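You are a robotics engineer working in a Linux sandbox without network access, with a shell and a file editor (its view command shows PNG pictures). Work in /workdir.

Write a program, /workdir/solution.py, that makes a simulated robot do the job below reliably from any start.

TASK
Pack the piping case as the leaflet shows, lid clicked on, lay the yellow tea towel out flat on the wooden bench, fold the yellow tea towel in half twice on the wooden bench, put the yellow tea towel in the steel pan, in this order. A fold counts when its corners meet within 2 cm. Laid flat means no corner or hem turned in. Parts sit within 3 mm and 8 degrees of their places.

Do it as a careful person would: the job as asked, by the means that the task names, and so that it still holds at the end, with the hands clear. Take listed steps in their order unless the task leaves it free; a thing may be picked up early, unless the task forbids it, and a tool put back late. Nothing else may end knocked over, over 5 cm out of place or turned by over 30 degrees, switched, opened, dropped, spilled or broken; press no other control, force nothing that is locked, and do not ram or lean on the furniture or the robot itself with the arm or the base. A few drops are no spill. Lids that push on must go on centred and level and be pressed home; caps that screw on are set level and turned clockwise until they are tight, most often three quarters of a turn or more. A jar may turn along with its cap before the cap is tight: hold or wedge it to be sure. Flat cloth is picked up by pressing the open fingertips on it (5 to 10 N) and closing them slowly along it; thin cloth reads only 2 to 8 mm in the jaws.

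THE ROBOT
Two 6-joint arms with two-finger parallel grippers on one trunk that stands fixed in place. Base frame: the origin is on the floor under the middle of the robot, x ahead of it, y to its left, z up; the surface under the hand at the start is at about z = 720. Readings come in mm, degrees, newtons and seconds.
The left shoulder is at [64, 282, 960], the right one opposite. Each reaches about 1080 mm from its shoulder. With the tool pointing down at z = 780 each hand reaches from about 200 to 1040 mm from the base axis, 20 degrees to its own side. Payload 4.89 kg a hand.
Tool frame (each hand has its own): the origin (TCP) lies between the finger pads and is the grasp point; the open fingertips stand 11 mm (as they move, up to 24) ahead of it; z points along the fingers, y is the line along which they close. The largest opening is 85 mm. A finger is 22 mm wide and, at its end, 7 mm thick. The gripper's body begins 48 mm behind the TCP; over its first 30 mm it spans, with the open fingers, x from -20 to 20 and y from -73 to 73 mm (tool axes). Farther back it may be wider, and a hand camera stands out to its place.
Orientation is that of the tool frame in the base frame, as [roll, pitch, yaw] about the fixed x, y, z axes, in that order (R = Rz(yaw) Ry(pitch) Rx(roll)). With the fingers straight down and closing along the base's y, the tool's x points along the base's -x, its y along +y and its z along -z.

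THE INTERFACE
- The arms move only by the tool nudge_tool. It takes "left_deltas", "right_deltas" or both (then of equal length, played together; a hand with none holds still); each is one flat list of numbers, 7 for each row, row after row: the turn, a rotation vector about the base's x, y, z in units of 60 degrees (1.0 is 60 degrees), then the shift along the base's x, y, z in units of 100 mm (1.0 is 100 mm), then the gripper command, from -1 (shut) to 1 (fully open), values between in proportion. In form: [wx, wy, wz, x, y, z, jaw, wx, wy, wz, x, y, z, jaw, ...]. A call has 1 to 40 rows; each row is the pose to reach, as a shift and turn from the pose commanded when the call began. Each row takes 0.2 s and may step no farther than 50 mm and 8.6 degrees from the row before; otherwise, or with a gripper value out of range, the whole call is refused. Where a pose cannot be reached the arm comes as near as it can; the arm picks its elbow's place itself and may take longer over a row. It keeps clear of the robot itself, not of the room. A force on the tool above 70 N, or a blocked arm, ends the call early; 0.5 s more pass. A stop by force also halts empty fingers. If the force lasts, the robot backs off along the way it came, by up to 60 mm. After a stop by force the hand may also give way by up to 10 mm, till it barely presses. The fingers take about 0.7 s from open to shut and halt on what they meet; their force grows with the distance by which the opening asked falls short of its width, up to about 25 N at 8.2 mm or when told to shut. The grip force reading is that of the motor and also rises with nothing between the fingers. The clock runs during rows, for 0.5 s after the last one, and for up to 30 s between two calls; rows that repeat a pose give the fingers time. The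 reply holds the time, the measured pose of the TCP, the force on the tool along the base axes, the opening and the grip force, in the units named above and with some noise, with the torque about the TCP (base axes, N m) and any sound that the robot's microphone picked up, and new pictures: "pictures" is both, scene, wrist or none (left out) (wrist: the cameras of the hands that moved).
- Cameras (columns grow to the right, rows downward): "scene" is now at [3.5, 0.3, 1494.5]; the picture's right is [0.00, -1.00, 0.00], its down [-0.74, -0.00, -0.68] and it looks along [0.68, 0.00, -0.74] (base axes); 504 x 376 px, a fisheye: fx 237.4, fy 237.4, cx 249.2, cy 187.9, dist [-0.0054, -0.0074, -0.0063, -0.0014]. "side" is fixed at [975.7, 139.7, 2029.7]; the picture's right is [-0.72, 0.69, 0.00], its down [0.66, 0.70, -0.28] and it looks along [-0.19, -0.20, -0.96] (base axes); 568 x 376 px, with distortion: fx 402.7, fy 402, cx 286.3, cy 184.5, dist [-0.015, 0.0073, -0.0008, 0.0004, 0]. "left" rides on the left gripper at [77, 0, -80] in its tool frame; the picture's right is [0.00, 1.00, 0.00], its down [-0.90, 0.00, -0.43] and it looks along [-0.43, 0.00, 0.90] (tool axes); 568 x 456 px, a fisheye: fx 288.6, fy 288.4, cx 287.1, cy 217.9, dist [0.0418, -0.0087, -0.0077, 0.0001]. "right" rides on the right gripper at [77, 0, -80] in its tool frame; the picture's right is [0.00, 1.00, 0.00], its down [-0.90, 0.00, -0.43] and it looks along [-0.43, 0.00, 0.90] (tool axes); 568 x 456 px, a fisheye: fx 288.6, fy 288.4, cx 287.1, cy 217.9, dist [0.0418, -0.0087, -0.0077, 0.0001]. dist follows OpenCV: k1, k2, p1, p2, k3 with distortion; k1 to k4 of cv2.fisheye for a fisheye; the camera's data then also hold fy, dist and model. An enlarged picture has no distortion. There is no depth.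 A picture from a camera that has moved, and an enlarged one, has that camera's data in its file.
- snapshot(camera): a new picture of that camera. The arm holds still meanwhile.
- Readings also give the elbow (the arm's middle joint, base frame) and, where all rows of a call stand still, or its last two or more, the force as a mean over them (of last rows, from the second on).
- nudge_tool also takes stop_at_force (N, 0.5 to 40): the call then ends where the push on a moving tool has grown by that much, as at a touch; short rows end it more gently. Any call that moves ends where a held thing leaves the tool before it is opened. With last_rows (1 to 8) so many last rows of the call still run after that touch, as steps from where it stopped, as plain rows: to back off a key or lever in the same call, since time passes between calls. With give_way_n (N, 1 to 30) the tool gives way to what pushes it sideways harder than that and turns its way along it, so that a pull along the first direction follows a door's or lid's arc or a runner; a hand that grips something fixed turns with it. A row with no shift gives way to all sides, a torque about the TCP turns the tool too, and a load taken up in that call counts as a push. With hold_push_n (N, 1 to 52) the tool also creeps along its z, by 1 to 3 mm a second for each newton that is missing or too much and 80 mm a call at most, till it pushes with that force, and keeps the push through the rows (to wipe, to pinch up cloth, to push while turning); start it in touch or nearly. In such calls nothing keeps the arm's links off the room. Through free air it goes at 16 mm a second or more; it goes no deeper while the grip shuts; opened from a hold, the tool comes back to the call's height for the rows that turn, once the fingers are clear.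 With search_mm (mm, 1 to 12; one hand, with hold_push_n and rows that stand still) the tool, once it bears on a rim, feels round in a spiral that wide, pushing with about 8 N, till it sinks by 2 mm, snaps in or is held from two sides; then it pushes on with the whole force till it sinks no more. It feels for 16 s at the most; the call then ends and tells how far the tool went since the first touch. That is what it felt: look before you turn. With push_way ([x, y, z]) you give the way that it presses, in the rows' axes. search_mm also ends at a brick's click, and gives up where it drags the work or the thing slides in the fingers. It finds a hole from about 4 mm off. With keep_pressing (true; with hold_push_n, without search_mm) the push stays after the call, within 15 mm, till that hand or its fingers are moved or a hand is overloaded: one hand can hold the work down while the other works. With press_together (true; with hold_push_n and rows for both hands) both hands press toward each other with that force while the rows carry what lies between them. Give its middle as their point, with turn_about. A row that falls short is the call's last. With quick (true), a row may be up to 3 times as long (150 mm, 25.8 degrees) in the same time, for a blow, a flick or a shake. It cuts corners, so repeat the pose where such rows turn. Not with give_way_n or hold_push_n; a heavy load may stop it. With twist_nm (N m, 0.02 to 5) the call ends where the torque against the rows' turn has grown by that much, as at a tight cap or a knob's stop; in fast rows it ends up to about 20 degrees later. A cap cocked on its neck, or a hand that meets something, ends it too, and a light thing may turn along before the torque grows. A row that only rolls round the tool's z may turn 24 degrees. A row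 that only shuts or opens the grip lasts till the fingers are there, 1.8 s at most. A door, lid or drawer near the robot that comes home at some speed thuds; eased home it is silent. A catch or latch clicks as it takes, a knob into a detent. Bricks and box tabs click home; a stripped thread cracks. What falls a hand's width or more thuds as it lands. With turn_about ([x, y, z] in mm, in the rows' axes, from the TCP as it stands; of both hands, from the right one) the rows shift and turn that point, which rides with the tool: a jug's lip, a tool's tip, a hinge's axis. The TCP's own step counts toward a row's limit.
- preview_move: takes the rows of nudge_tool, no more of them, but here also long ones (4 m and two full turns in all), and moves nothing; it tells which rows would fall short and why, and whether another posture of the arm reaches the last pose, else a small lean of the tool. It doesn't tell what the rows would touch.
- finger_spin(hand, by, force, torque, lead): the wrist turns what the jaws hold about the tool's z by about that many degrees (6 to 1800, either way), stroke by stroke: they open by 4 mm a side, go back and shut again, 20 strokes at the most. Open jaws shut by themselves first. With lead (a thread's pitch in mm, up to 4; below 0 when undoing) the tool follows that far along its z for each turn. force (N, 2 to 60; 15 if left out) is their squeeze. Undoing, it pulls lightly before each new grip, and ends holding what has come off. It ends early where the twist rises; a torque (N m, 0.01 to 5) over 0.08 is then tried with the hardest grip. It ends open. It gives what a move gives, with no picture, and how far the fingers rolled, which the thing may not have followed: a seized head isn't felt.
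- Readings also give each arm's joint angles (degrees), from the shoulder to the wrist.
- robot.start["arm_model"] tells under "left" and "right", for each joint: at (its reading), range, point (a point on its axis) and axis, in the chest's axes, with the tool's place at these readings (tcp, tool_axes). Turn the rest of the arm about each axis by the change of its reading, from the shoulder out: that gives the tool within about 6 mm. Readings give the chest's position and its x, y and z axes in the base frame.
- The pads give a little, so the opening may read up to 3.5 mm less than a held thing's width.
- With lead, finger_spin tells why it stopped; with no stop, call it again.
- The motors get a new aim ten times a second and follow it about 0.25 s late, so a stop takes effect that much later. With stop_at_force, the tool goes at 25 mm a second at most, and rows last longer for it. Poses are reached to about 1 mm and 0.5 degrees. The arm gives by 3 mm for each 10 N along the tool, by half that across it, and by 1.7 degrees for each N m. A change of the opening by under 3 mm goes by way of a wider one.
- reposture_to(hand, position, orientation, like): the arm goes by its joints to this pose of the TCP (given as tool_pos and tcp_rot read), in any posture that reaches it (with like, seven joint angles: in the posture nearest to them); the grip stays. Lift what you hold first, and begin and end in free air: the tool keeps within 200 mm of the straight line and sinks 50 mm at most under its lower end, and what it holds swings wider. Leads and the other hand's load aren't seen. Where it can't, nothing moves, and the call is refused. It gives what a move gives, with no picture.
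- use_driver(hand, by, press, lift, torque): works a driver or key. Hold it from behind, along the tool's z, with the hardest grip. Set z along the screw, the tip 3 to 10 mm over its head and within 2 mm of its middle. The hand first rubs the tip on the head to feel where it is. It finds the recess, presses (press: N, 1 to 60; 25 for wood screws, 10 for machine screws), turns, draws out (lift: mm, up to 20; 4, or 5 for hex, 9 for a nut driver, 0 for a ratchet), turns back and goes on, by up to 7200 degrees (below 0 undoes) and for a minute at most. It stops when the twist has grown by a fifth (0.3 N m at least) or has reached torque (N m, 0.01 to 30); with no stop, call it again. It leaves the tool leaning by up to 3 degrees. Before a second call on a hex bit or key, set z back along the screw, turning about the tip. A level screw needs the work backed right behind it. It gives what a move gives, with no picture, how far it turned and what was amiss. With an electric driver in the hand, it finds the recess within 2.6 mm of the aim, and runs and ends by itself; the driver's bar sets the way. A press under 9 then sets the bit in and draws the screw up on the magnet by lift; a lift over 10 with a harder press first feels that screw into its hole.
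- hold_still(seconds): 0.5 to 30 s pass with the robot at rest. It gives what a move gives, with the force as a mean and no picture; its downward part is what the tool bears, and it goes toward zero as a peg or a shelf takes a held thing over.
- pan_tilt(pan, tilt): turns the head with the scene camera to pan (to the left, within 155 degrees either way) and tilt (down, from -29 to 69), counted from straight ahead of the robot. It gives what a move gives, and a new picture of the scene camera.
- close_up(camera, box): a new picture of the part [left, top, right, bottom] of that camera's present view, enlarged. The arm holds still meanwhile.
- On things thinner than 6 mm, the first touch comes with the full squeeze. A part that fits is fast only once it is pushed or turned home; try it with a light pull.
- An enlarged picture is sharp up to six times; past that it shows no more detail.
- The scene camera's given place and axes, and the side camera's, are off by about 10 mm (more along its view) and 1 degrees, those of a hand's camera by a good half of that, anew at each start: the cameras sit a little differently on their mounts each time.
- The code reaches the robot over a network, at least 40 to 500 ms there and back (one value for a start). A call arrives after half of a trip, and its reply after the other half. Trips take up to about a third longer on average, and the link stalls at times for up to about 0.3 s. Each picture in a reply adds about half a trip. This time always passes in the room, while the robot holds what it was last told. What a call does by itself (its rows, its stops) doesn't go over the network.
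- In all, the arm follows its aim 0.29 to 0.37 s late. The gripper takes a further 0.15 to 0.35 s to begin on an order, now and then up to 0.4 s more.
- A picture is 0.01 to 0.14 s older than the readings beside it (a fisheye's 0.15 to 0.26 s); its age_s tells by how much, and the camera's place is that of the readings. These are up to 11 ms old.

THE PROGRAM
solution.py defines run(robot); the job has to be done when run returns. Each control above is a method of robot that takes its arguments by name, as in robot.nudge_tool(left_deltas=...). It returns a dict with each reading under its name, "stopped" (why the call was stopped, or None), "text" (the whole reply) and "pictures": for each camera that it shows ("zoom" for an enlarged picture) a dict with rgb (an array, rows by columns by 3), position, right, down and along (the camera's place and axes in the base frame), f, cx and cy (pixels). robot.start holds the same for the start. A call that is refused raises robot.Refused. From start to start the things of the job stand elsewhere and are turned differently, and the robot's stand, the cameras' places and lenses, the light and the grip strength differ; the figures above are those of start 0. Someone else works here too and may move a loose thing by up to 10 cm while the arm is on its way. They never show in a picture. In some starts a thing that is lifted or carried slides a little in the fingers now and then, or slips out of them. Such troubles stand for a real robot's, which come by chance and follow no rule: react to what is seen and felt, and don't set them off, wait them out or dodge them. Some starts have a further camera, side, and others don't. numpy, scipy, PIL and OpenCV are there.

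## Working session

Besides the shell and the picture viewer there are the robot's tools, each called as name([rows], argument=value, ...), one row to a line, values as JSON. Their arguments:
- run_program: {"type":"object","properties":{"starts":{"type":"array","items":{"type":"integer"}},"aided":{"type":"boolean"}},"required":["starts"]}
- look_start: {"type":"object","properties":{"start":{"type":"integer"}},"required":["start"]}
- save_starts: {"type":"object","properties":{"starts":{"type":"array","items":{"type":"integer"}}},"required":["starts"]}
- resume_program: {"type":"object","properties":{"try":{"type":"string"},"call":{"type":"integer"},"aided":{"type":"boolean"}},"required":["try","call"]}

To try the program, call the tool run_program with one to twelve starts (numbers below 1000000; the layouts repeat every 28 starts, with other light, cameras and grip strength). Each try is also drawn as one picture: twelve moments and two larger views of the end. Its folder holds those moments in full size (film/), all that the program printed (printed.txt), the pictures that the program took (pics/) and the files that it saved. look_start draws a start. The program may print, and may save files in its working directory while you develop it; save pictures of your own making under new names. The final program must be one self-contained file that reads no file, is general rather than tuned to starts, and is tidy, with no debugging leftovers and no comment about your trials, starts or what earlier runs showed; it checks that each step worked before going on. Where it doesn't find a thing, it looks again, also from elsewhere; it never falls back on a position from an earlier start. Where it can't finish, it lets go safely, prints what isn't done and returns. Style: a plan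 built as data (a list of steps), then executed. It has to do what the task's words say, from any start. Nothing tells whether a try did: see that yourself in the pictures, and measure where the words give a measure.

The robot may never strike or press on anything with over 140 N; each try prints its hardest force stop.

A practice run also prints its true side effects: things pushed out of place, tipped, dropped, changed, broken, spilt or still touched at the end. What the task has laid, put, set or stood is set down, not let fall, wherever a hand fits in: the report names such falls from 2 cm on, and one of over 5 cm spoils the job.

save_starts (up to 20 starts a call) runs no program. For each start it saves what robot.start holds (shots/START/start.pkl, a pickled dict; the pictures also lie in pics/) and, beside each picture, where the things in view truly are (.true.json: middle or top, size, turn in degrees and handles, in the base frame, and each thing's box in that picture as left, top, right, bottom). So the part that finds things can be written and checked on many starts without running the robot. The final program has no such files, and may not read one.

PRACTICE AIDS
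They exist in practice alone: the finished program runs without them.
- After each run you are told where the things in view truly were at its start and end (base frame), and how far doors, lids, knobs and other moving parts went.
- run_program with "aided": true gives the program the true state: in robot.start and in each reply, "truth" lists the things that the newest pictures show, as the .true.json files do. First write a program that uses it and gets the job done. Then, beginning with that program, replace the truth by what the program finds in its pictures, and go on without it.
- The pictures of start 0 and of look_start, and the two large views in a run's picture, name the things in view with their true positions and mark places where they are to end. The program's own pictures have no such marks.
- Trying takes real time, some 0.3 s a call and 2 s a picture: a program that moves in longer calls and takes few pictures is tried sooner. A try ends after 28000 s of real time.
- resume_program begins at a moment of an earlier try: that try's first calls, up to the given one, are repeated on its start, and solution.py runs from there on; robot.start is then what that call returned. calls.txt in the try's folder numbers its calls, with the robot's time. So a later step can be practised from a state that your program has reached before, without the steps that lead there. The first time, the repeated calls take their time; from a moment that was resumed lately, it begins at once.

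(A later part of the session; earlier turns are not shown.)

View /workdir/view/a.png

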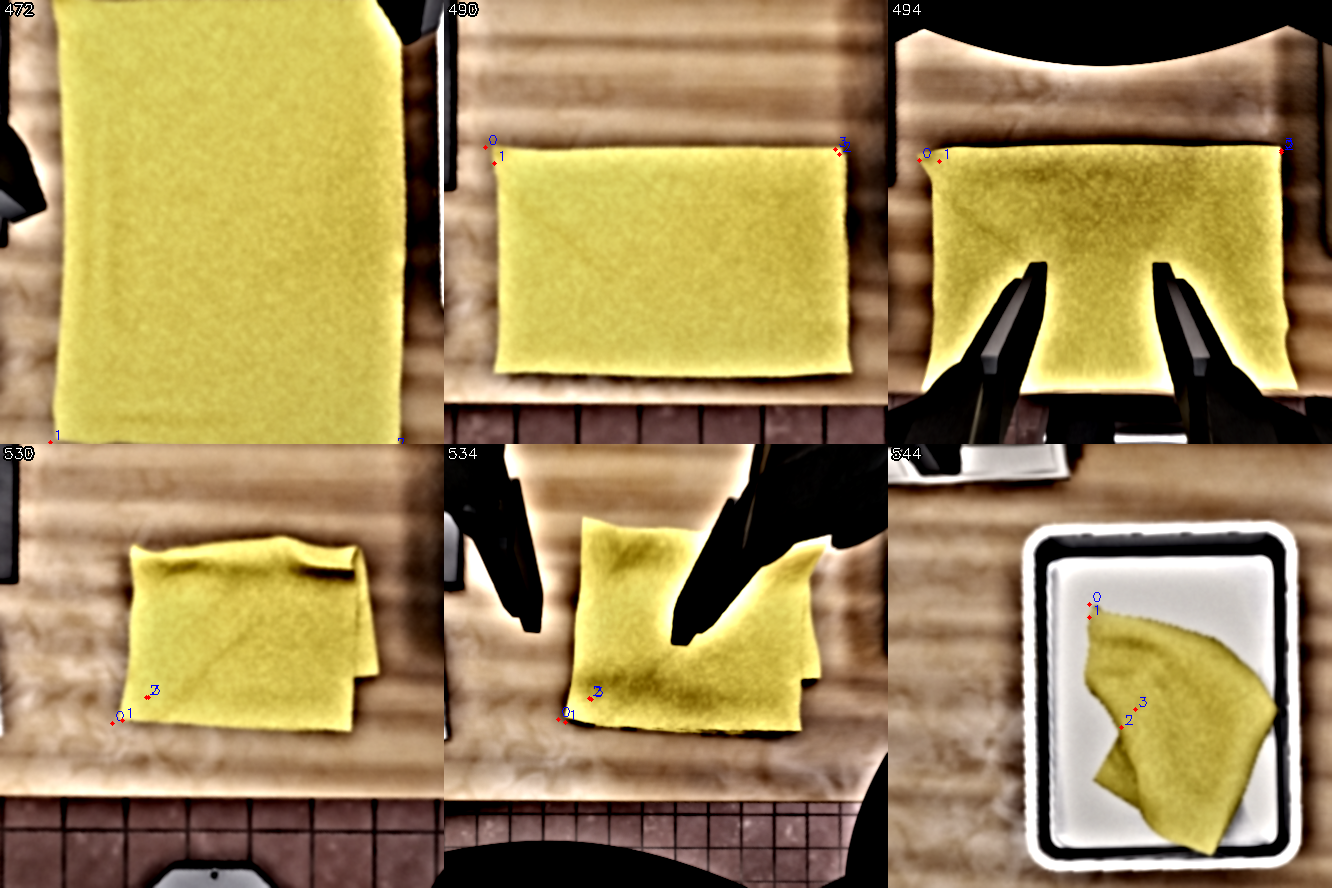

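```bash
cd /workdir
cat runs/024_start*/log.txt | grep -A1 'TRUTH watch open 0.9[5-9]' | python3 -c "
import sys,re
for l in sys.stdin:
    if l.startswith('TRUTH'): m=re.search(r'open (\S+) top (\d+).*13 (.*)',l); T=m[1]+' '+m[2]+' '+m[3].replace(',','')
    elif l.startswith('FLAT'): print(T,re.sub(r'[ .]+',' ',l[5:].split('needs')[0]),'b'+l.split('blunt ')[1].split()[0],l.split('area ')[1].split()[0])
" | sort | awk 'NR%2==0' | tail -22; cat src/f_outline.py
```

```text
0.95 739 [402 402 307 305 511 500]  [404 308 408 310 ]  b11 1.003
0.95 743 [370 409 304 284 513 460]  [407 314 383 306 ]  b9 1.022
0.95 743 [394 413 299 297 508 494]  [411 305 403 296 ]  b14 0.995
0.96 731 [409 400 304 314 512 507]  [411 308 401 313 ]  b8 1.028
0.96 734 [403 407 299 314 507 509]  [402 303 404 313 ]  b9 0.998
0.96 735 [400 408 312 295 506 504]  [403 305 405 311 ]  b9 1.024
0.96 739 [403 400 274 311 511 481]  [403 310 409 298 ]  b25 1.035
0.96 744 [397 396 300 306 489 508]  [398 309 404 308 ]  b13 1.01
0.97 727 [407 409 303 313 510 513]  [407 306 410 313 ]  b9 1.037
0.97 729 [408 410 304 313 511 513]  [409 308 412 312 ]  b9 1.037
0.97 731 [408 397 306 313 511 504]  [410 308 398 315 ]  b9 1.026
0.97 732 [408 411 308 309 513 513]  [410 310 411 309 ]  b9 1.031
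0.97 736 [396 413 316 290 508 503]  [397 301 413 315 ]  b9 1.025
0.97 738 [414 399 276 310 514 487]  [415 309 407 298 ]  b20 1.047
0.97 738 [416 397 277 311 514 489]  [417 310 405 298 ]  b22 1.048
0.97 744 [398 413 298 311 506 507]  [410 304 410 311 ]  b11 1.026
0.98 730 [387 413 315 297 514 493]  [391 317 409 314 ]  b18 1.046
0.98 740 [401 411 306 311 512 508]  [410 311 408 309 ]  b7 1.026
0.99 735 [390 410 306 296 511 490]  [411 312 400 314 ]  b17 1.061
0.99 735 [392 411 307 294 511 491]  [413 316 401 312 ]  b18 1.062
# ---------------------------------------------------------------- the outline of cloth

def yellow_cloth(view):
    red, green, blue = cv2.split(view.rgb.astype(np.float32))
    return ramp((2 * green - red - blue) / (green + 25), 0.16, 0.32) * ramp(abs(view.hue - 52), 26, 20)


def shading(view):
    return np.log(view.rgb.mean(2).astype(np.float32) + 10)


def creases(view):
    return np.hypot(*np.gradient(cv2.GaussianBlur(shading(view), (0, 0), 1.0)))


def largest_part(mask):
    count, labels, stats, _ = cv2.connectedComponentsWithStats(mask.astype(np.uint8))
    return labels == 1 + np.argmax(stats[1:, cv2.CC_STAT_AREA]) if count > 1 else np.zeros(mask.shape, bool)


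def fitted_line(points):
    """A point on the line that fits these points best, and its direction from the first toward the last."""
    vx, vy, x, y = cv2.fitLine(points[:, :2].astype(np.float32), cv2.DIST_HUBER, 1.0, 0.01, 0.001)[:, 0]
    way = np.array([vx, vy, 0.0])
    return np.array([x, y, points[0, 2]]), way * (1 if way @ (points[-1] - points[0]) >= 0 else -1)


def crossing(first, second):
    (a, u), (b, v) = first, second
    return a + u * np.cross(b - a, v)[2] / (np.cross(u, v)[2] or 1e-9)


class Region:
    """A part of the bench's level: each pixel of the sheet holds its signed distance from the part's outline."""

    def __init__(self, sheet, mask):
        mask = mask.astype(np.uint8)
        self.sheet = sheet
        self.gaps = (cv2.distanceTransform(1 - mask, cv2.DIST_L2, 5) - cv2.distanceTransform(mask, cv2.DIST_L2, 5)) * sheet.scale

    def plan_distance(self, points):
        pixels = self.sheet.to_pixels(points)
        inside = np.clip(np.round(pixels), 0, np.array(self.gaps.shape[::-1]) - 1).astype(int)
        return self.gaps[inside[..., 1], inside[..., 0]] + np.linalg.norm(pixels - inside, axis=-1) * self.sheet.scale


@dataclass
class Corner:
    """A point that sticks out of an outline toward `yaw`; its flaw is under 1 for a smooth right angle with straight sides."""

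    point: np.ndarray
    yaw: float
    flaw: float


class Cloth(Region):
    """Cloth on the bench. Its outline runs counterclockwise in even steps; it is `sure` where it is seen from both sides."""

    STEP = 2.0

    def __init__(self, sheet, mask, seen, views):
        super().__init__(sheet, mask)
        self.views = views
        contour = max(cv2.findContours(mask.astype(np.uint8), cv2.RETR_EXTERNAL, cv2.CHAIN_APPROX_NONE)[0], key=len)[:, 0]
        points = ndimage.gaussian_filter1d(sheet.to_base(contour), 1.0, axis=0, mode="wrap")
        points = points[::1 if np.cross(points, np.roll(points, -1, 0))[:, 2].sum() > 0 else -1]
        marks = np.cumsum(np.linalg.norm(points - np.roll(points, 1, 0), axis=1))
        points = np.column_stack([np.interp(np.arange(0, marks[-1], self.STEP), marks, axis, period=marks[-1]) for axis in points.T])
        outward = np.cross(np.roll(points, -2, 0) - np.roll(points, 2, 0), UP)
        self.outline = points + outward / np.maximum(np.linalg.norm(outward, axis=1, keepdims=True), 1e-9) * sheet.scale / 2
        self.sure = Region(sheet, ~np.pad(seen[1:-1, 1:-1], 1)).plan_distance(self.outline) > 3 * sheet.scale
        self.area = mask.sum() * sheet.scale ** 2
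        self.middle = sheet.to_base(np.argwhere(mask).mean(0)[::-1])

    @staticmethod
    def find(views, sheet):
        values, seen = merged(views, sheet, yellow_cloth)
        mask = ndimage.binary_fill_holes(cv2.morphologyEx((values > 0.5).astype(np.uint8), cv2.MORPH_CLOSE, np.ones((3, 3))))
        mask = largest_part(cv2.morphologyEx(mask.astype(np.uint8), cv2.MORPH_OPEN, np.ones((3, 3))))
        return Cloth(sheet, mask, seen, views) if mask.sum() * sheet.scale ** 2 > 2000 else None

    def distance(self, points):
        aside, above = self.plan_distance(points), points[..., 2] - self.sheet.frame.p[2]
        return np.maximum(np.maximum(aside, 0.9 * aside + 0.4 * (above - 10)), above - 70)

    def corners(self):
        back, ahead = self.outline - np.roll(self.outline, 14, 0), np.roll(self.outline, -14, 0) - self.outline
        turning = np.degrees(np.arctan2(np.cross(back, ahead)[:, 2], np.sum(back * ahead, 1)))
        found = []
        for k in np.flatnonzero((turning > 40) & (turning == ndimage.maximum_filter1d(turning, 29, mode="wrap"))):
            near = (k + np.arange(-25, 26)) % len(self.outline)
            sides = self.outline[near[:22]], self.outline[near[-22:]]
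            lines = [fitted_line(side) for side in sides]
            angle = wrap(bearing(lines[1][1]) - bearing(lines[0][1]))
            bent = max(np.abs(np.cross(way, side - point)[:, 2]).max() for side, (point, way) in zip(sides, lines))
            blunt = np.linalg.norm(self.outline[near] - crossing(*lines), axis=1).min()
            flaw, yaw = np.linalg.norm([(angle - 90) / 18, bent / 4.5, blunt / 9]), bearing(lines[0][1] - lines[1][1])
            point = crossing(*lines) if flaw < 1.2 else self.outline[k]
            if self.sure[near[15:-15]].all():
                found.append(Corner(point, yaw, math.hypot(flaw, max(self.roughness(point - heading(yaw) * 45) - 1, 0))))
        return found

    def roughness(self, point, radius=36.0):
        """How creased the cloth is round a point: about 1 where it lies smooth."""
        sheet = Sheet.around(point, (2 * radius,) * 2, 2.0)
        values, seen = merged(self.views, sheet, creases)
        inside = seen & (self.plan_distance(sheet.points()) < -6) & (np.linalg.norm(sheet.points() - point, axis=-1) < radius)
        return values[inside].mean() / 0.0055 if inside.any() else 4.0

    def edge_on_top(self, corner):
        """How plainly one of a corner's edges runs on over other cloth, as that of an upper layer does."""
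        strengths = [0.0]
        for view, side, skew in itertools.product(self.views[-1:], (-135, 135), np.arange(-6, 6.1, 1.5)):
            frame = level_frame(corner.point, corner.yaw + side + skew)
            points = frame.to_base(np.dstack([*np.meshgrid(np.arange(-9, 9.1, 0.5), np.arange(30, 230, 1.0))[::-1], np.zeros((200, 37))]))
            rows = np.flatnonzero(((self.plan_distance(points) < -3) & view.sees(points)).all(1))[:45]
            if len(rows) > 20:
                profile = np.median(np.diff(view.sample(shading(view), view.project(points[rows])), axis=1), 0)
                strengths.append(np.abs(ndimage.gaussian_filter1d(profile, 1.0) - ndimage.gaussian_filter1d(profile, 5.0))[5:-5].max())
        return max(strengths)

    def quadrangle(self):
        """The corners, counterclockwise, of the four straight sides that fit the outline best."""
        corners = np.array([at_height(xy, self.middle[2]) for xy in cv2.boxPoints(cv2.minAreaRect(self.outline[:, :2].astype(np.float32)))])
        corners = corners[np.argsort([bearing(corner - corners.mean(0)) for corner in corners])]
        lines = []
        for a, b in zip(corners, np.roll(corners, -1, 0)):
            along, inward = level_frame(a, bearing(b - a)).to_local(self.outline)[:, :2].T
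            side = (abs(along / dist(a, b) - 0.5) < 0.42) & (inward < 35)
            lines.append(fitted_line(self.outline[side][np.argsort(along[side])]) if side.sum() > 5 else (a, unit(b - a)))
        return np.array([crossing(lines[k - 1], lines[k]) for k in range(4)])

    def shift_to(self, newer, around, radius):
        """How far the outline round a point has moved in a newer sight of it; None if it is no longer like itself."""
        points = newer.outline[newer.sure & (np.linalg.norm(newer.outline - around, axis=1) < radius)][::2]
        if len(points) < 12:
            return None
        shifts = np.dstack([*np.meshgrid(*[np.arange(-36.0, 37.0, 2.0)] * 2), np.zeros((37, 37))]).reshape(-1, 3)
        misses = np.minimum(np.abs(self.plan_distance(points - shifts[:, None])), 12)
        best = np.argmin(misses.mean(1) + 0.04 * np.linalg.norm(shifts, axis=1))
        log('  shift',shifts[best],round(misses[best].mean(),1),round(np.mean(misses[best] < 7),2),len(points))
        return shifts[best] if np.mean(misses[best] < 7) > 0.4 else None
```

```bash
cd /workdir && cat src/d_rig.py
```

```text
# ---------------------------------------------------------------- moving the robot

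class Dropped(Failed):
    """What a hand held has left it."""


class Blocked(Failed):
    """A move is not possible, or did not get to its end."""


class OutOfReach(Blocked):
    """A move has ended short of a pose that the arm cannot take."""


@dataclass
class Outcome:
    touched: bool
    sounds: str


class Rig:
    """The robot's controls, with a record of where its arms are and what they have to keep clear of."""

    ARM_GAP, LINK_MARGIN = 14.0, 8.0

    def __init__(self, robot):
        self.robot = robot
        self.reading = robot.start
        self.arms = {hand: Arm(hand, robot.start) for hand in HANDS}
        self.opening = {hand: self.width(hand) if self.width(hand) > 8 else 0.0 for hand in HANDS}
        self.mounts = {camera: np.zeros(6) for camera in HANDS + ("scene",)}
        self.floor = 720.0
        chest = np.array(robot.start["chest position"])
        self.things = {"trunk": Box(Pose(chest + [-40, 0, 0], np.eye(3)), np.array([200.0, 200.0, 1300.0]))}

    # ---- readings

    def pose(self, hand):
        axes = Rotation.from_euler("xyz", self.reading[hand + "_tcp_rot"], degrees=True).as_matrix()
        return Pose(np.array(self.reading[hand + "_tool_pos"], float), axes)

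    def fingertips(self, hand):
        return self.pose(hand).advanced(finger_reach(self.width(hand))).p

    def width(self, hand):
        return float(self.reading[hand + "_gripper_width"])

    def squeeze(self, hand):
        return float(self.reading[hand + "_finger_force"])

    def spread(self, hand):
        """How far apart the fingers are, or are about to be."""
        return max(self.opening[hand], self.width(hand))

    def force(self, hand):
        return np.array(self.reading.get(hand + "_mean force", self.reading[hand + "_ft_force"]), float)

    def picture(self, camera):
        return self.robot.snapshot(camera=camera)["pictures"][camera]

    def look(self, camera):
        """A new picture, with the robot's own parts marked as hidden."""
        return self.view_of(camera, self.picture(camera))

    def close_up(self, camera, box, masked=True):
        reply = self.robot.close_up(camera=camera, box=[int(round(v)) for v in box])
        return self.view_of(camera, reply["pictures"]["zoom"], masked)

    def view_of(self, camera, picture, masked=True):
        view = View(camera, picture, self.mounts[camera])
        for hand in HANDS:
            centres, radii = body_spheres(self.arms[hand], [self.pose(hand)], self.width(hand))
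            view.hide(centres[0], radii)
        if masked and camera in HANDS:
            view.hide_gripper(self.pose(camera), self.width(camera), 1.5 if self.mounts[camera].any() else 8.0)
        return view

    # ---- what is in the way

    def clearance(self, hand, poses, opening=None, load=(), ignore=()):
        """For each pose, the least gap between the arm and the room."""
        opening = self.spread(hand) if opening is None else opening
        centres, radii = body_spheres(self.arms[hand], poses, opening, load)
        gaps = centres[..., 2] - self.floor
        if "bench" in ignore:
            gaps = np.where(radii > 7, gaps, np.inf)
        for name, box in self.things.items():
            if name not in ignore:
                gaps = np.minimum(gaps, box.distance(centres))
        return (gaps - radii - self.LINK_MARGIN * (radii > 44)).min(1)

    def arm_gap(self, tracks):
        """For each row of the hands' tracks, the gap between the arms; a hand without a track stands still."""
        return gap_between(*(body_spheres(self.arms[hand], tracks.get(hand, [self.pose(hand)]), self.spread(hand))
                             for hand in HANDS))

    # ---- moves

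    def play(self, rows, **options):
        """Sends rows of (pose, opening) for one hand or both, in as many calls as it takes."""
        origin = {hand: self.pose(hand) for hand in rows}
        count, done, sounds = len(next(iter(rows.values()))), 0, ""
        while done < count:
            first, done = done, done + 1
            while done < min(count, first + 40) and all(
                    np.linalg.norm(turn_between(origin[hand].r, rows[hand][done][0].r)) < 160 for hand in rows):
                done += 1
            deltas = {}
            for hand, track in rows.items():
                numbers = []
                for pose, opening in track[first:done]:
                    numbers += [*turn_between(origin[hand].r, pose.r) / 60, *(pose.p - origin[hand].p) / 100,
                                np.clip(2 * opening / FULL_OPENING - 1, -1, 1)]
                    self.opening[hand] = opening
                deltas[hand + "_deltas"] = [float(v) for v in numbers]
                origin[hand] = pose
            reply = self.reading = self.robot.nudge_tool(pictures="none", **deltas, **options)
            sounds += str(reply.get("heard", ""))
            stopped = reply["stopped"] or ""
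            if "held thing" in stopped:
                raise Dropped(stopped)
            if "as much as was asked" in stopped or (stopped and "search_mm" in options):
                return Outcome(True, sounds)
            if stopped:
                raise Blocked(stopped)
            if "out of reach" in reply["text"]:
                raise OutOfReach("a pose was out of reach")
        return Outcome(False, sounds)

    def move(self, tracks, speed=45.0, opening=None, settle=0, **options):
        """Follows waypoints, as many for each hand, at up to `speed` mm a row, easing in and out."""
        tracks = {hand: [self.pose(hand)] + list(track) for hand, track in tracks.items()}
        legs = np.max([[max(dist(a.p, b.p) / speed, np.linalg.norm(turn_between(a.r, b.r)) / 7.5, 1e-6)
                        for a, b in zip(track, track[1:])] for track in tracks.values()], 0)
        marks = np.concatenate([[0], np.cumsum(legs)])
        easing = [0.4, 0.75] if speed > 12 and marks[-1] > 1.5 else []
        steps = easing + [1.0] * max(math.ceil(marks[-1] - 2 * sum(easing)), 0 if easing else 1) + easing[::-1]
        places = np.interp(np.cumsum(steps) / sum(steps) * marks[-1], marks, np.arange(len(marks)))
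        rows = {}
        for hand, track in tracks.items():
            jaw = self.opening[hand] if opening is None else opening
            legs = np.minimum(places.astype(int), len(track) - 2)
            rows[hand] = [(track[k].toward(track[k + 1], s - k), jaw) for k, s in zip(legs, places)]
            rows[hand] += rows[hand][-1:] * settle
        return self.play(rows, **options)

    def shift(self, hand, by, **how):
        return self.move({hand: [self.pose(hand).shifted(by)]}, **how)

    def rise(self, hands, level):
        """Lifts these hands to a level, as straight up as their arms allow."""
        goals = {hand: [self._raised(self.arms[hand], self.pose(hand), level) or self.pose(hand).advanced(-60)] for hand in hands}
        with contextlib.suppress(OutOfReach):
            self.move(goals, 22.0)

    def jaws(self, hands, opening, over=1, wait=0, **options):
        """Opens or shuts the fingers evenly over some rows, in place."""
        return self.play({hand: [(self.pose(hand), self.opening[hand] + (opening - self.opening[hand]) * min(k / over, 1))
                                 for k in range(1, over + wait + 1)] for hand in hands}, **options)

    def route(self, hand, goal, start=None, beside=None, margin=12.0, **how):
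        """A clear way to goal, as low and direct as will do, with the other hand at `beside`; None if there is none."""
        arm, start, beside = self.arms[hand], start or self.pose(hand), beside or self.pose(other(hand))
        ends = self.clearance(hand, [start, goal], **how)
        if not arm.fits([goal])[0] or ends[1] < 0 or self.arm_gap({hand: [goal], other(hand): [beside]})[0] < self.ARM_GAP:
            return None
        detours = [(0, 0), (90, 0), (60, 120), (200, 60)]
        for (apart, aside), level in itertools.product(detours, self.floor + np.array([0, 90, 130, 180, 250, 330, 420])):
            vias = []
            for end in (start, goal):
                away = (end.advanced(-150).p - beside.advanced(-150).p) * [1, 1, 0]
                detour = (unit(away) * apart + [0, aside * arm.mirror[1], 0]) * (np.linalg.norm(away) < 450)
                vias.append(self._raised(arm, end.shifted(detour), level))
            if not all(vias):
                continue
            path = [start] + line(start, vias[0]) + arm.swing(*vias) + line(vias[1], goal)
            needed = np.minimum(margin, [min(ends[k] + 0.15 * dist(q.p, end.p) - 1 for k, end in enumerate((start, goal)))
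                                         for q in path])
            if arm.follows(path) and (self.clearance(hand, path, **how) >= needed).all():
                gaps = self.arm_gap({hand: path, other(hand): [beside]})
                if gaps.min() > min(self.ARM_GAP, gaps[0] - 2):
                    return path[1:]
        return None

    @staticmethod
    def _raised(arm, pose, level):
        """The pose lifted to a level, and drawn in or out as far as the arm needs to reach it."""
        if pose.p[2] >= level:
            return pose
        inward = unit((arm.base - pose.p) * [1, 1, 0])
        options = [Pose(at_height(pose.p + inward * by, level), pose.r) for by in (0, 20, 45, 80, 130, 200, -40, -90)]
        fits = arm.fits(options)
        return options[int(np.argmax(fits))] if fits.any() else None

    def travel(self, hand, goal, speed=45.0, opening=None, settle=0, **how):
        """Goes to goal by a clear way; the other arm, if it holds nothing, withdraws first."""
        if self.is_empty(other(hand)):
            self.park(other(hand))
        path = self.route(hand, goal, opening=max(self.spread(hand), opening or 0), **how)
        if path is None:
            raise Blocked(f"the {hand} hand has no clear way")
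        self.move({hand: path}, speed, opening, settle)

    def travel_to_any(self, options, opening=None, margin=15.0, speed=45.0, **how):
        """Goes to the first of these (hand, pose) that can be reached, and tells which hand went; else None."""
        usable = np.zeros(len(options), bool)
        for hand in HANDS:
            own = [k for k, option in enumerate(options) if option[0] == hand]
            if own:
                poses = [options[k][1] for k in own]
                usable[own] = self.arms[hand].fits(poses) & (self.clearance(hand, poses, opening, **how) > margin)
                if not self.is_empty(other(hand)):
                    usable[own] &= self.arm_gap({hand: poses}) > 2 * self.ARM_GAP
        for k in np.flatnonzero(usable)[:8]:
            try:
                self.travel(*options[k], speed, opening, settle=1, **how)
                return options[k][0]
            except Blocked:
                continue
        return None

    def look_at(self, target, distance, hands=HANDS, yaw=None, slant=0.0, aim=14.0):
        """A picture of the target from as near to this view as a hand can get; None if no hand can."""
        ranked = []
        for hand in hands:
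            away = np.asarray(target) - self.arms[hand].base
            for tilt in slant + np.arange(0, 60 - slant, 8.0):
                for swing in (0, 25, -25, 50, -50, 80, -80, 115, -115, 180):
                    for farther in (1.0, 1.2, 1.5, 2.0):
                        pose = camera_pose(target, distance * farther, (bearing(away) if yaw is None else yaw) + swing, tilt, aim)
                        cost = tilt + 0.25 * abs(swing) + 30 * farther + np.linalg.norm(away) / 25
                        ranked.append((cost, hand, pose))
        hand = self.travel_to_any([option[1:] for option in sorted(ranked, key=lambda option: option[0])], FULL_OPENING)
        return hand and self.look(hand)

    def is_empty(self, hand):
        return self.opening[hand] > 5

    def resting_pose(self, hand):
        arm = self.arms[hand]
        return Pose(arm.base + np.array([330, 170, 170]) * arm.mirror, pointing_down(20 * arm.mirror[1]))

    def is_parked(self, hand):
        return dist(self.pose(hand).p, self.resting_pose(hand).p) < 10

    def park(self, hand):
        if not self.is_parked(hand):
            path = self.route(hand, self.resting_pose(hand))
            if path is None:
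                raise Blocked(f"the {hand} hand has no clear way back")
            self.move({hand: path})
```

```bash
cd /workdir; wc -l src/*.py; cat src/i_plan.py
```

```text
   130 src/a_base.py
    71 src/b_kin.py
   115 src/c_body.py
   251 src/d_rig.py
   154 src/e_cam.py
   149 src/f_fit.py
   142 src/f_outline.py
   434 src/g_survey.py
   506 src/h_case.py
   282 src/i_plan.py
   216 src/j_hands.py
   363 src/k_towel.py
    54 src/z_plan.py
  2867 total
# ---------------------------------------------------------------- planning how the hands lead the cloth

HOVER = 85.0
RELEASE_OPENING = 46.0
HELD_WIDTH = 0.8
LEANS = np.arange(-40.0, 41.0, 10.0)
TILTS = rotation([np.zeros(3)] + [heading(360 * k / count) * tilt for tilt, count in ((12, 8), (24, 12), (36, 12), (48, 12), (60, 12))
                                  for k in range(count)])


class Unreachable(Blocked):
    """No plan was found, and nothing has moved."""


@dataclass
class Aim:
    """Where a hand's fingertips are to be. The ridge of cloth between them runs along `yaw`, out to the cloth's edge.

    In a pinch with an `anchor`, the finger on that side stays where it is, on the cloth, and the other comes from beside the cloth.
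    A pinch has all the layers that it is meant to take once it is of this `thickness`.
    """

    point: np.ndarray
    yaw: float
    opening: float = 0.0
    pinching: bool = False
    anchor: np.ndarray = None
    thickness: float = HELD_WIDTH
    back_lean_cost: float = 0.0

    @staticmethod
    def of(tool, flip):
        """The aim that a shut hand meets in this pose."""
        upright = Rotation.align_vectors([-UP], [tool.r[:, 2]])[0].as_matrix() @ tool.r
        return Aim(tool.advanced(finger_reach(0)).p, bearing(-upright[:, 0]) - flip)

    def tools(self, flip):
        """The tool poses that will do, as arrays, and a cost for each; `flip` tells on which side the camera is."""
        upright = level_frame(self.point, self.yaw + flip).r * [-1, 1, -1]
        r = (rotation(LEANS[:, None] * upright[:, 1]) if self.pinching else TILTS) @ upright
        tilt = np.degrees(np.arccos(np.clip(-r[:, 2, 2], -1, 1)))
        first_touch = r[:, :, 0] * np.clip(-4 * r[:, 2:, 0], -1, 1) * [8, 8, 0] * self.pinching
        lift = 11 * abs(r[:, 2, 0]) + (self.opening / 2 + 7) * abs(r[:, 2, 1])
        p = self.point - first_touch + UP * lift[:, None] - r[:, :, 2] * finger_reach(self.opening)
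        back_lean = np.maximum(-r[:, :, 2] @ heading(self.yaw), 0)
        return p, r, tilt * (0.5 + tilt / 40 if self.opening else 0.12) + self.back_lean_cost * back_lean


@dataclass
class Hang:
    """How cloth hangs from the hands. For each hand: how far to the left of the middle it is, and which way its
    ridge points, both as seen along the way in which the cloth is laid. If it is loose, it is drawn taut first."""

    holds: dict
    drop: float
    loose: bool = False

    @staticmethod
    def pairs(span, ridge, drop, loose=False):
        """The two ways in which the hands can share a pair of holds."""
        return [Hang({"left": (side * span / 2, side * ridge), "right": (-side * span / 2, -side * ridge)}, drop, loose)
                for side in (1, -1)]

    @property
    def span(self):
        return sum(abs(left) for left, _ in self.holds.values())

    def spanning(self, span):
        return Hang({hand: (np.sign(left) * span / 2, ridge) for hand, (left, ridge) in self.holds.items()}, self.drop)

    def station(self, frame, opening=0.0, pinching=False):
        ahead = bearing(frame.r[:, 0])
        return {hand: Aim(frame.to_base([0, left, 0]), ahead + ridge, opening, pinching, back_lean_cost=8.0 * (abs(ridge) == 45))
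                for hand, (left, ridge) in self.holds.items()}

    def lifting(self, start, middle, goal):
        """Stations from the aims at the start, by way of a point over the cloth's middle, to the frame in which it hangs."""
        hands = sorted(start, key=lambda hand: self.holds[hand][0])
        across = start[hands[-1]].point - start[hands[0]].point
        first = bearing(across) - 90 if len(hands) == 2 else start[hands[0]].yaw - self.holds[hands[0]][1]
        swing = wrap(bearing(goal.r[:, 0]) - first)
        carried = self.spanning(min(np.linalg.norm(across), self.span) - 10 * self.loose)
        clear = min(min(aim.point[2] for aim in start.values()) + 50, middle[2])
        stations = [{hand: Aim(at_height(aim.point, max(aim.point[2], clear)), aim.yaw) for hand, aim in start.items()}]
        for share in np.linspace(0, 1, int(max(abs(swing) / 28, dist(middle, goal.p) / 170)) + 2):
            holds = {hand: (left, ridge + (1 - share) * wrap(start[hand].yaw - first - ridge))
                     for hand, (left, ridge) in carried.holds.items()}
            stations.append(Hang(holds, self.drop).station(level_frame(middle + (goal.p - middle) * share, first + swing * share)))
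        return stations


@dataclass
class Lay:
    """A way to lay hanging cloth down: its lower end comes to rest at the frame's origin, and the hands go along x.

    The cloth comes down `run_in` mm short of the origin, which may be beyond the bench's edge. The hands end at `height`.
    So much of it as is `heaped` is let straight down first.
    """

    frame: Pose
    cost: float
    run_in: float
    height: float
    over_edge: bool = False
    heaped: float = 0.0

    def at(self, ahead, left=0.0, up=0.0, turned=0.0):
        return level_frame(self.frame.to_base([ahead, left, up]), bearing(self.frame.r[:, 0]) + turned)

    def path(self, drop):
        low, top, drop = self.height, drop * 1.06 + 16, drop - self.heaped
        end = drop - low * (0.35 + 0.65 * low / drop)
        if self.over_edge:
            down = [(0, 0.55 * drop), (0, 0.12 * drop), (self.run_in + 0.45 * drop, 0.09 * drop)]
        else:
            down = [(0.04 * drop, 0.95 * drop), (0.4 * drop, 0.57 * drop), (min(0.78 * drop, drop - low), 0.22 * drop)]
        down = [(ahead - self.run_in, max(up, low)) for ahead, up in [(0, top)] + down]
        return [self.at(ahead, 0, up) for ahead, up in down + [(end - 0.06 * drop, low + 0.04 * drop), (end, low)]]

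    def stations(self, hang):
        path = self.path(hang.drop)
        return [hang.station(frame) for frame in path[:-1]] + [hang.station(path[-1], RELEASE_OPENING * (self.height < 40))]


@dataclass
class Scheme:
    """One way to take the cloth up and lay it down again. Of the `sequels`, which are stations, one has to be possible after it."""

    cost: float
    pinches: dict
    hang: Hang
    lay: Lay
    sequels: list
    at_corners: bool = False
    flips: dict = None
    lifting: dict = None
    laying: dict = None


class Planner:
    """Chooses how the hands tilt along their stations, so that both reach them and keep clear of all things and of each other."""

    IGNORED = ("bench", "towel")
    ROOM_GAP = 9.0

    def __init__(self, rig):
        self.rig = rig

    def reachable(self, hand, aim, flip):
        """Of an aim's tool poses, or of one fixed pose: those in reach, their costs and their joint angles."""
        arm, fixed = self.rig.arms[hand], isinstance(aim, Pose)
        p, r, costs = (*stacked([aim]), np.zeros(1)) if fixed else aim.tools(flip)
        joints, fits, _ = arm.solve(p, r)
        if not fixed and aim.pinching:
            fits &= arm.solve(p + UP * HOVER, r)[1]
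        spare = np.minimum(joints - arm.low, arm.high - joints)
        costs = costs + np.maximum([0, 0, 10, 0, 10, 45] - spare, 0) @ [0, 0, 1.5, 0, 0.5, 0.12]
        fits |= fixed
        return p[fits], r[fits], costs[fits], joints[fits]

    def estimate(self, stations):
        """A cost by reach alone, with each camera on the side of its own arm."""
        total = 0.0
        for hand, aim in (item for station in stations for item in station.items()):
            flip = 180 * (heading(aim.yaw) @ (aim.point - self.rig.arms[hand].base) < 0)
            total += self.reachable(hand, aim, flip)[2].min(initial=np.inf) if np.isfinite(total) else 0
        return total

    def choices(self, hand, station, flip):
        """The tool poses, costs, joint angles and spheres among which a hand can choose at a station."""
        rig = self.rig
        aim = station.get(hand) or (rig.resting_pose(hand) if rig.is_empty(hand) else rig.pose(hand))
        p, r, costs, joints = self.reachable(hand, aim, flip)
        poses = [Pose(*pose) for pose in zip(p, r)]
        if poses and isinstance(aim, Aim):
            gaps = rig.clearance(hand, poses, aim.opening, ignore=self.IGNORED)
            costs = costs + np.where(gaps > self.ROOM_GAP, np.maximum(24 - gaps, 0), np.inf)
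        keep = [k for k in np.argsort(costs)[:26] if np.isfinite(costs[k])]
        poses = [poses[k] for k in keep]
        return keep and (poses, costs[keep], joints[keep], body_spheres(rig.arms[hand], poses, getattr(aim, "opening", 0.0)))

    @staticmethod
    def gap_costs(first, second):
        (a, ra), (b, rb) = [(centres[:, radii > 15], radii[radii > 15]) for centres, radii in (first, second)]
        apart = cdist(a.reshape(-1, 3), b.reshape(-1, 3)).reshape(len(a), len(ra), len(b), len(rb))
        gaps = ((apart - rb).min(3) - ra[:, None]).min(1)
        return np.where(gaps > 22, 0.5 * np.maximum(55 - gaps, 0), np.inf)

    def solve(self, layers):
        """The least cost of a way through the stations' choices, and each hand's poses on it."""
        links, total = [], None
        for before, layer in zip([None] + layers, layers):
            costs = layer[0][1][:, None] + layer[1][1] + self.gap_costs(layer[0][3], layer[1][3])
            if before:
                steps = []
                for (old, _, old_joints, _), (new, _, new_joints, _) in zip(before, layer):
                    tilting = cdist(stacked(old)[1][:, :, 2], stacked(new)[1][:, :, 2])
                    rolls = abs(old_joints[:, None, 5] - new_joints[:, 5]) < 130
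                    steps.append(np.where(rolls, 14 * tilting + 30 * tilting ** 2, np.inf))
                halfway = total[:, :, None] + steps[1]
                whole = halfway.min(1)[:, None] + steps[0][:, :, None]
                links.append((whole.argmin(0), halfway.argmin(1)))
                costs += whole.min(0)
            total = costs
            if not np.isfinite(total.min()):
                return np.inf, None
        picks = [np.unravel_index(np.argmin(total), total.shape)]
        for left, right in links[::-1]:
            picks.insert(0, (left[picks[0]], right[left[picks[0]], picks[0][1]]))
        return total.min(), {hand: [layer[k][0][pick[k]] for layer, pick in zip(layers, picks)] for k, hand in enumerate(HANDS)}

    def is_clear(self, tracks, hands):
        """Whether these hands can also pass between their stations."""
        rig = self.rig
        legs = np.max([[dist(a.p, b.p) for a, b in zip(track, track[1:])] for track in tracks.values()], 0)
        paths = {hand: [a.toward(b, share) for a, b, leg in zip(track, track[1:], legs) for share in np.linspace(0, 1, 4 + int(leg / 25))[1:]]
                 for hand, track in tracks.items()}
        if not len(legs):
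            return True
        return gap_between(*(body_spheres(rig.arms[hand], paths[hand], 0.0) for hand in HANDS)).min() > 8 and all(
            rig.arms[hand].follows(paths[hand]) and rig.clearance(hand, paths[hand], 0.0, ignore=self.IGNORED).min() > self.ROOM_GAP - 2
            for hand in hands)

    def best_way(self, stations, flips):
        """The least cost over the flips that are still free, with the hands' poses and their flips."""
        options = {hand: [] for hand in HANDS}
        for hand in HANDS:
            for flip in [flips.get(hand, 0)] if hand in flips or hand not in stations[0] else (0, 180):
                choices = list(itertools.takewhile(bool, (self.choices(hand, station, flip) for station in stations)))
                if len(choices) == len(stations):
                    options[hand].append((flip, choices))
        ways = [(*self.solve(list(zip(left[1], right[1]))), dict(left=left[0], right=right[0]))
                for left, right in itertools.product(*options.values())]
        for cost, tracks, chosen in sorted(ways, key=lambda way: way[0]):
            if tracks and self.is_clear(tracks, stations[0]):
                return cost, {hand: tracks[hand] for hand in stations[0]}, {hand: chosen[hand] for hand in stations[0]}
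        return np.inf, None, None

    def pinching_order(self, pinches, tracks):
        """An order, the far pinch first if that will do, in which the hands can get to their pinches; None if there is none."""
        rig = self.rig
        for order in itertools.permutations(sorted(pinches, key=lambda hand: -np.linalg.norm(pinches[hand].point))):
            if len(tracks) < 2 or not order or rig.route(order[-1], tracks[order[-1]][0].shifted(UP * HOVER), rig.resting_pose(order[-1]),
                                                         tracks[other(order[-1])][0], opening=pinches[order[-1]].opening):
                return order
        return None

    def work_out(self, scheme, middle, holding):
        """The scheme with its tracks; `holding` has the flip of each hand that holds the cloth already."""
        poses = {hand: self.rig.pose(hand) for hand in holding}
        start = {**{hand: Aim.of(poses[hand], flip) for hand, flip in holding.items()}, **scheme.pinches}
        after = min([self.best_way([sequel], {})[0] for sequel in scheme.sequels], default=0.0)
        laying = scheme.lay.stations(scheme.hang)
        lifting = [{**poses, **scheme.pinches}] + scheme.hang.lifting(start, middle, scheme.lay.path(scheme.hang.drop)[0])
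        cost, tracks, flips = self.best_way(lifting + laying, holding) if np.isfinite(after) else (np.inf, None, None)
        order = tracks and self.pinching_order(scheme.pinches, tracks)
        if order is None:
            return None
        return replace(scheme, cost=scheme.cost + scheme.lay.cost + cost + after, flips=flips,
                       pinches={hand: scheme.pinches[hand] for hand in order},
                       lifting={hand: track[:len(lifting)] for hand, track in tracks.items()},
                       laying={hand: track[len(lifting):] for hand, track in tracks.items()})

    def rank(self, schemes):
        """Those of the schemes that may be in reach, the most promising first."""
        costs = []
        for scheme in schemes:
            stations = scheme.lay.stations(scheme.hang)
            costs.append(scheme.cost + scheme.lay.cost + self.estimate([scheme.pinches, stations[-1], stations[0], stations[2]]))
            if np.isfinite(costs[-1]):
                costs[-1] += min([self.estimate([sequel]) for sequel in scheme.sequels], default=0.0)
        return [schemes[k] for k in np.argsort(costs) if np.isfinite(costs[k])]

    def choose(self, schemes, middle, holding):
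        """The best of these schemes that the arms can follow; None if there is none."""
        ranked, found, t0 = self.rank(schemes), [], time.time()
        for tried, k in enumerate(np.unique(np.geomspace(1, len(ranked), 130).astype(int)) if ranked else []):
            found += filter(None, [self.work_out(ranked[k - 1], middle, holding)])
            if len(found) * (tried + 1) >= 25:
                break
        log('  plan',len(schemes),len(ranked),ranked and tried,[round(s.cost) for s in found],round(time.time()-t0))
        return min(found, key=lambda scheme: scheme.cost, default=None)
```

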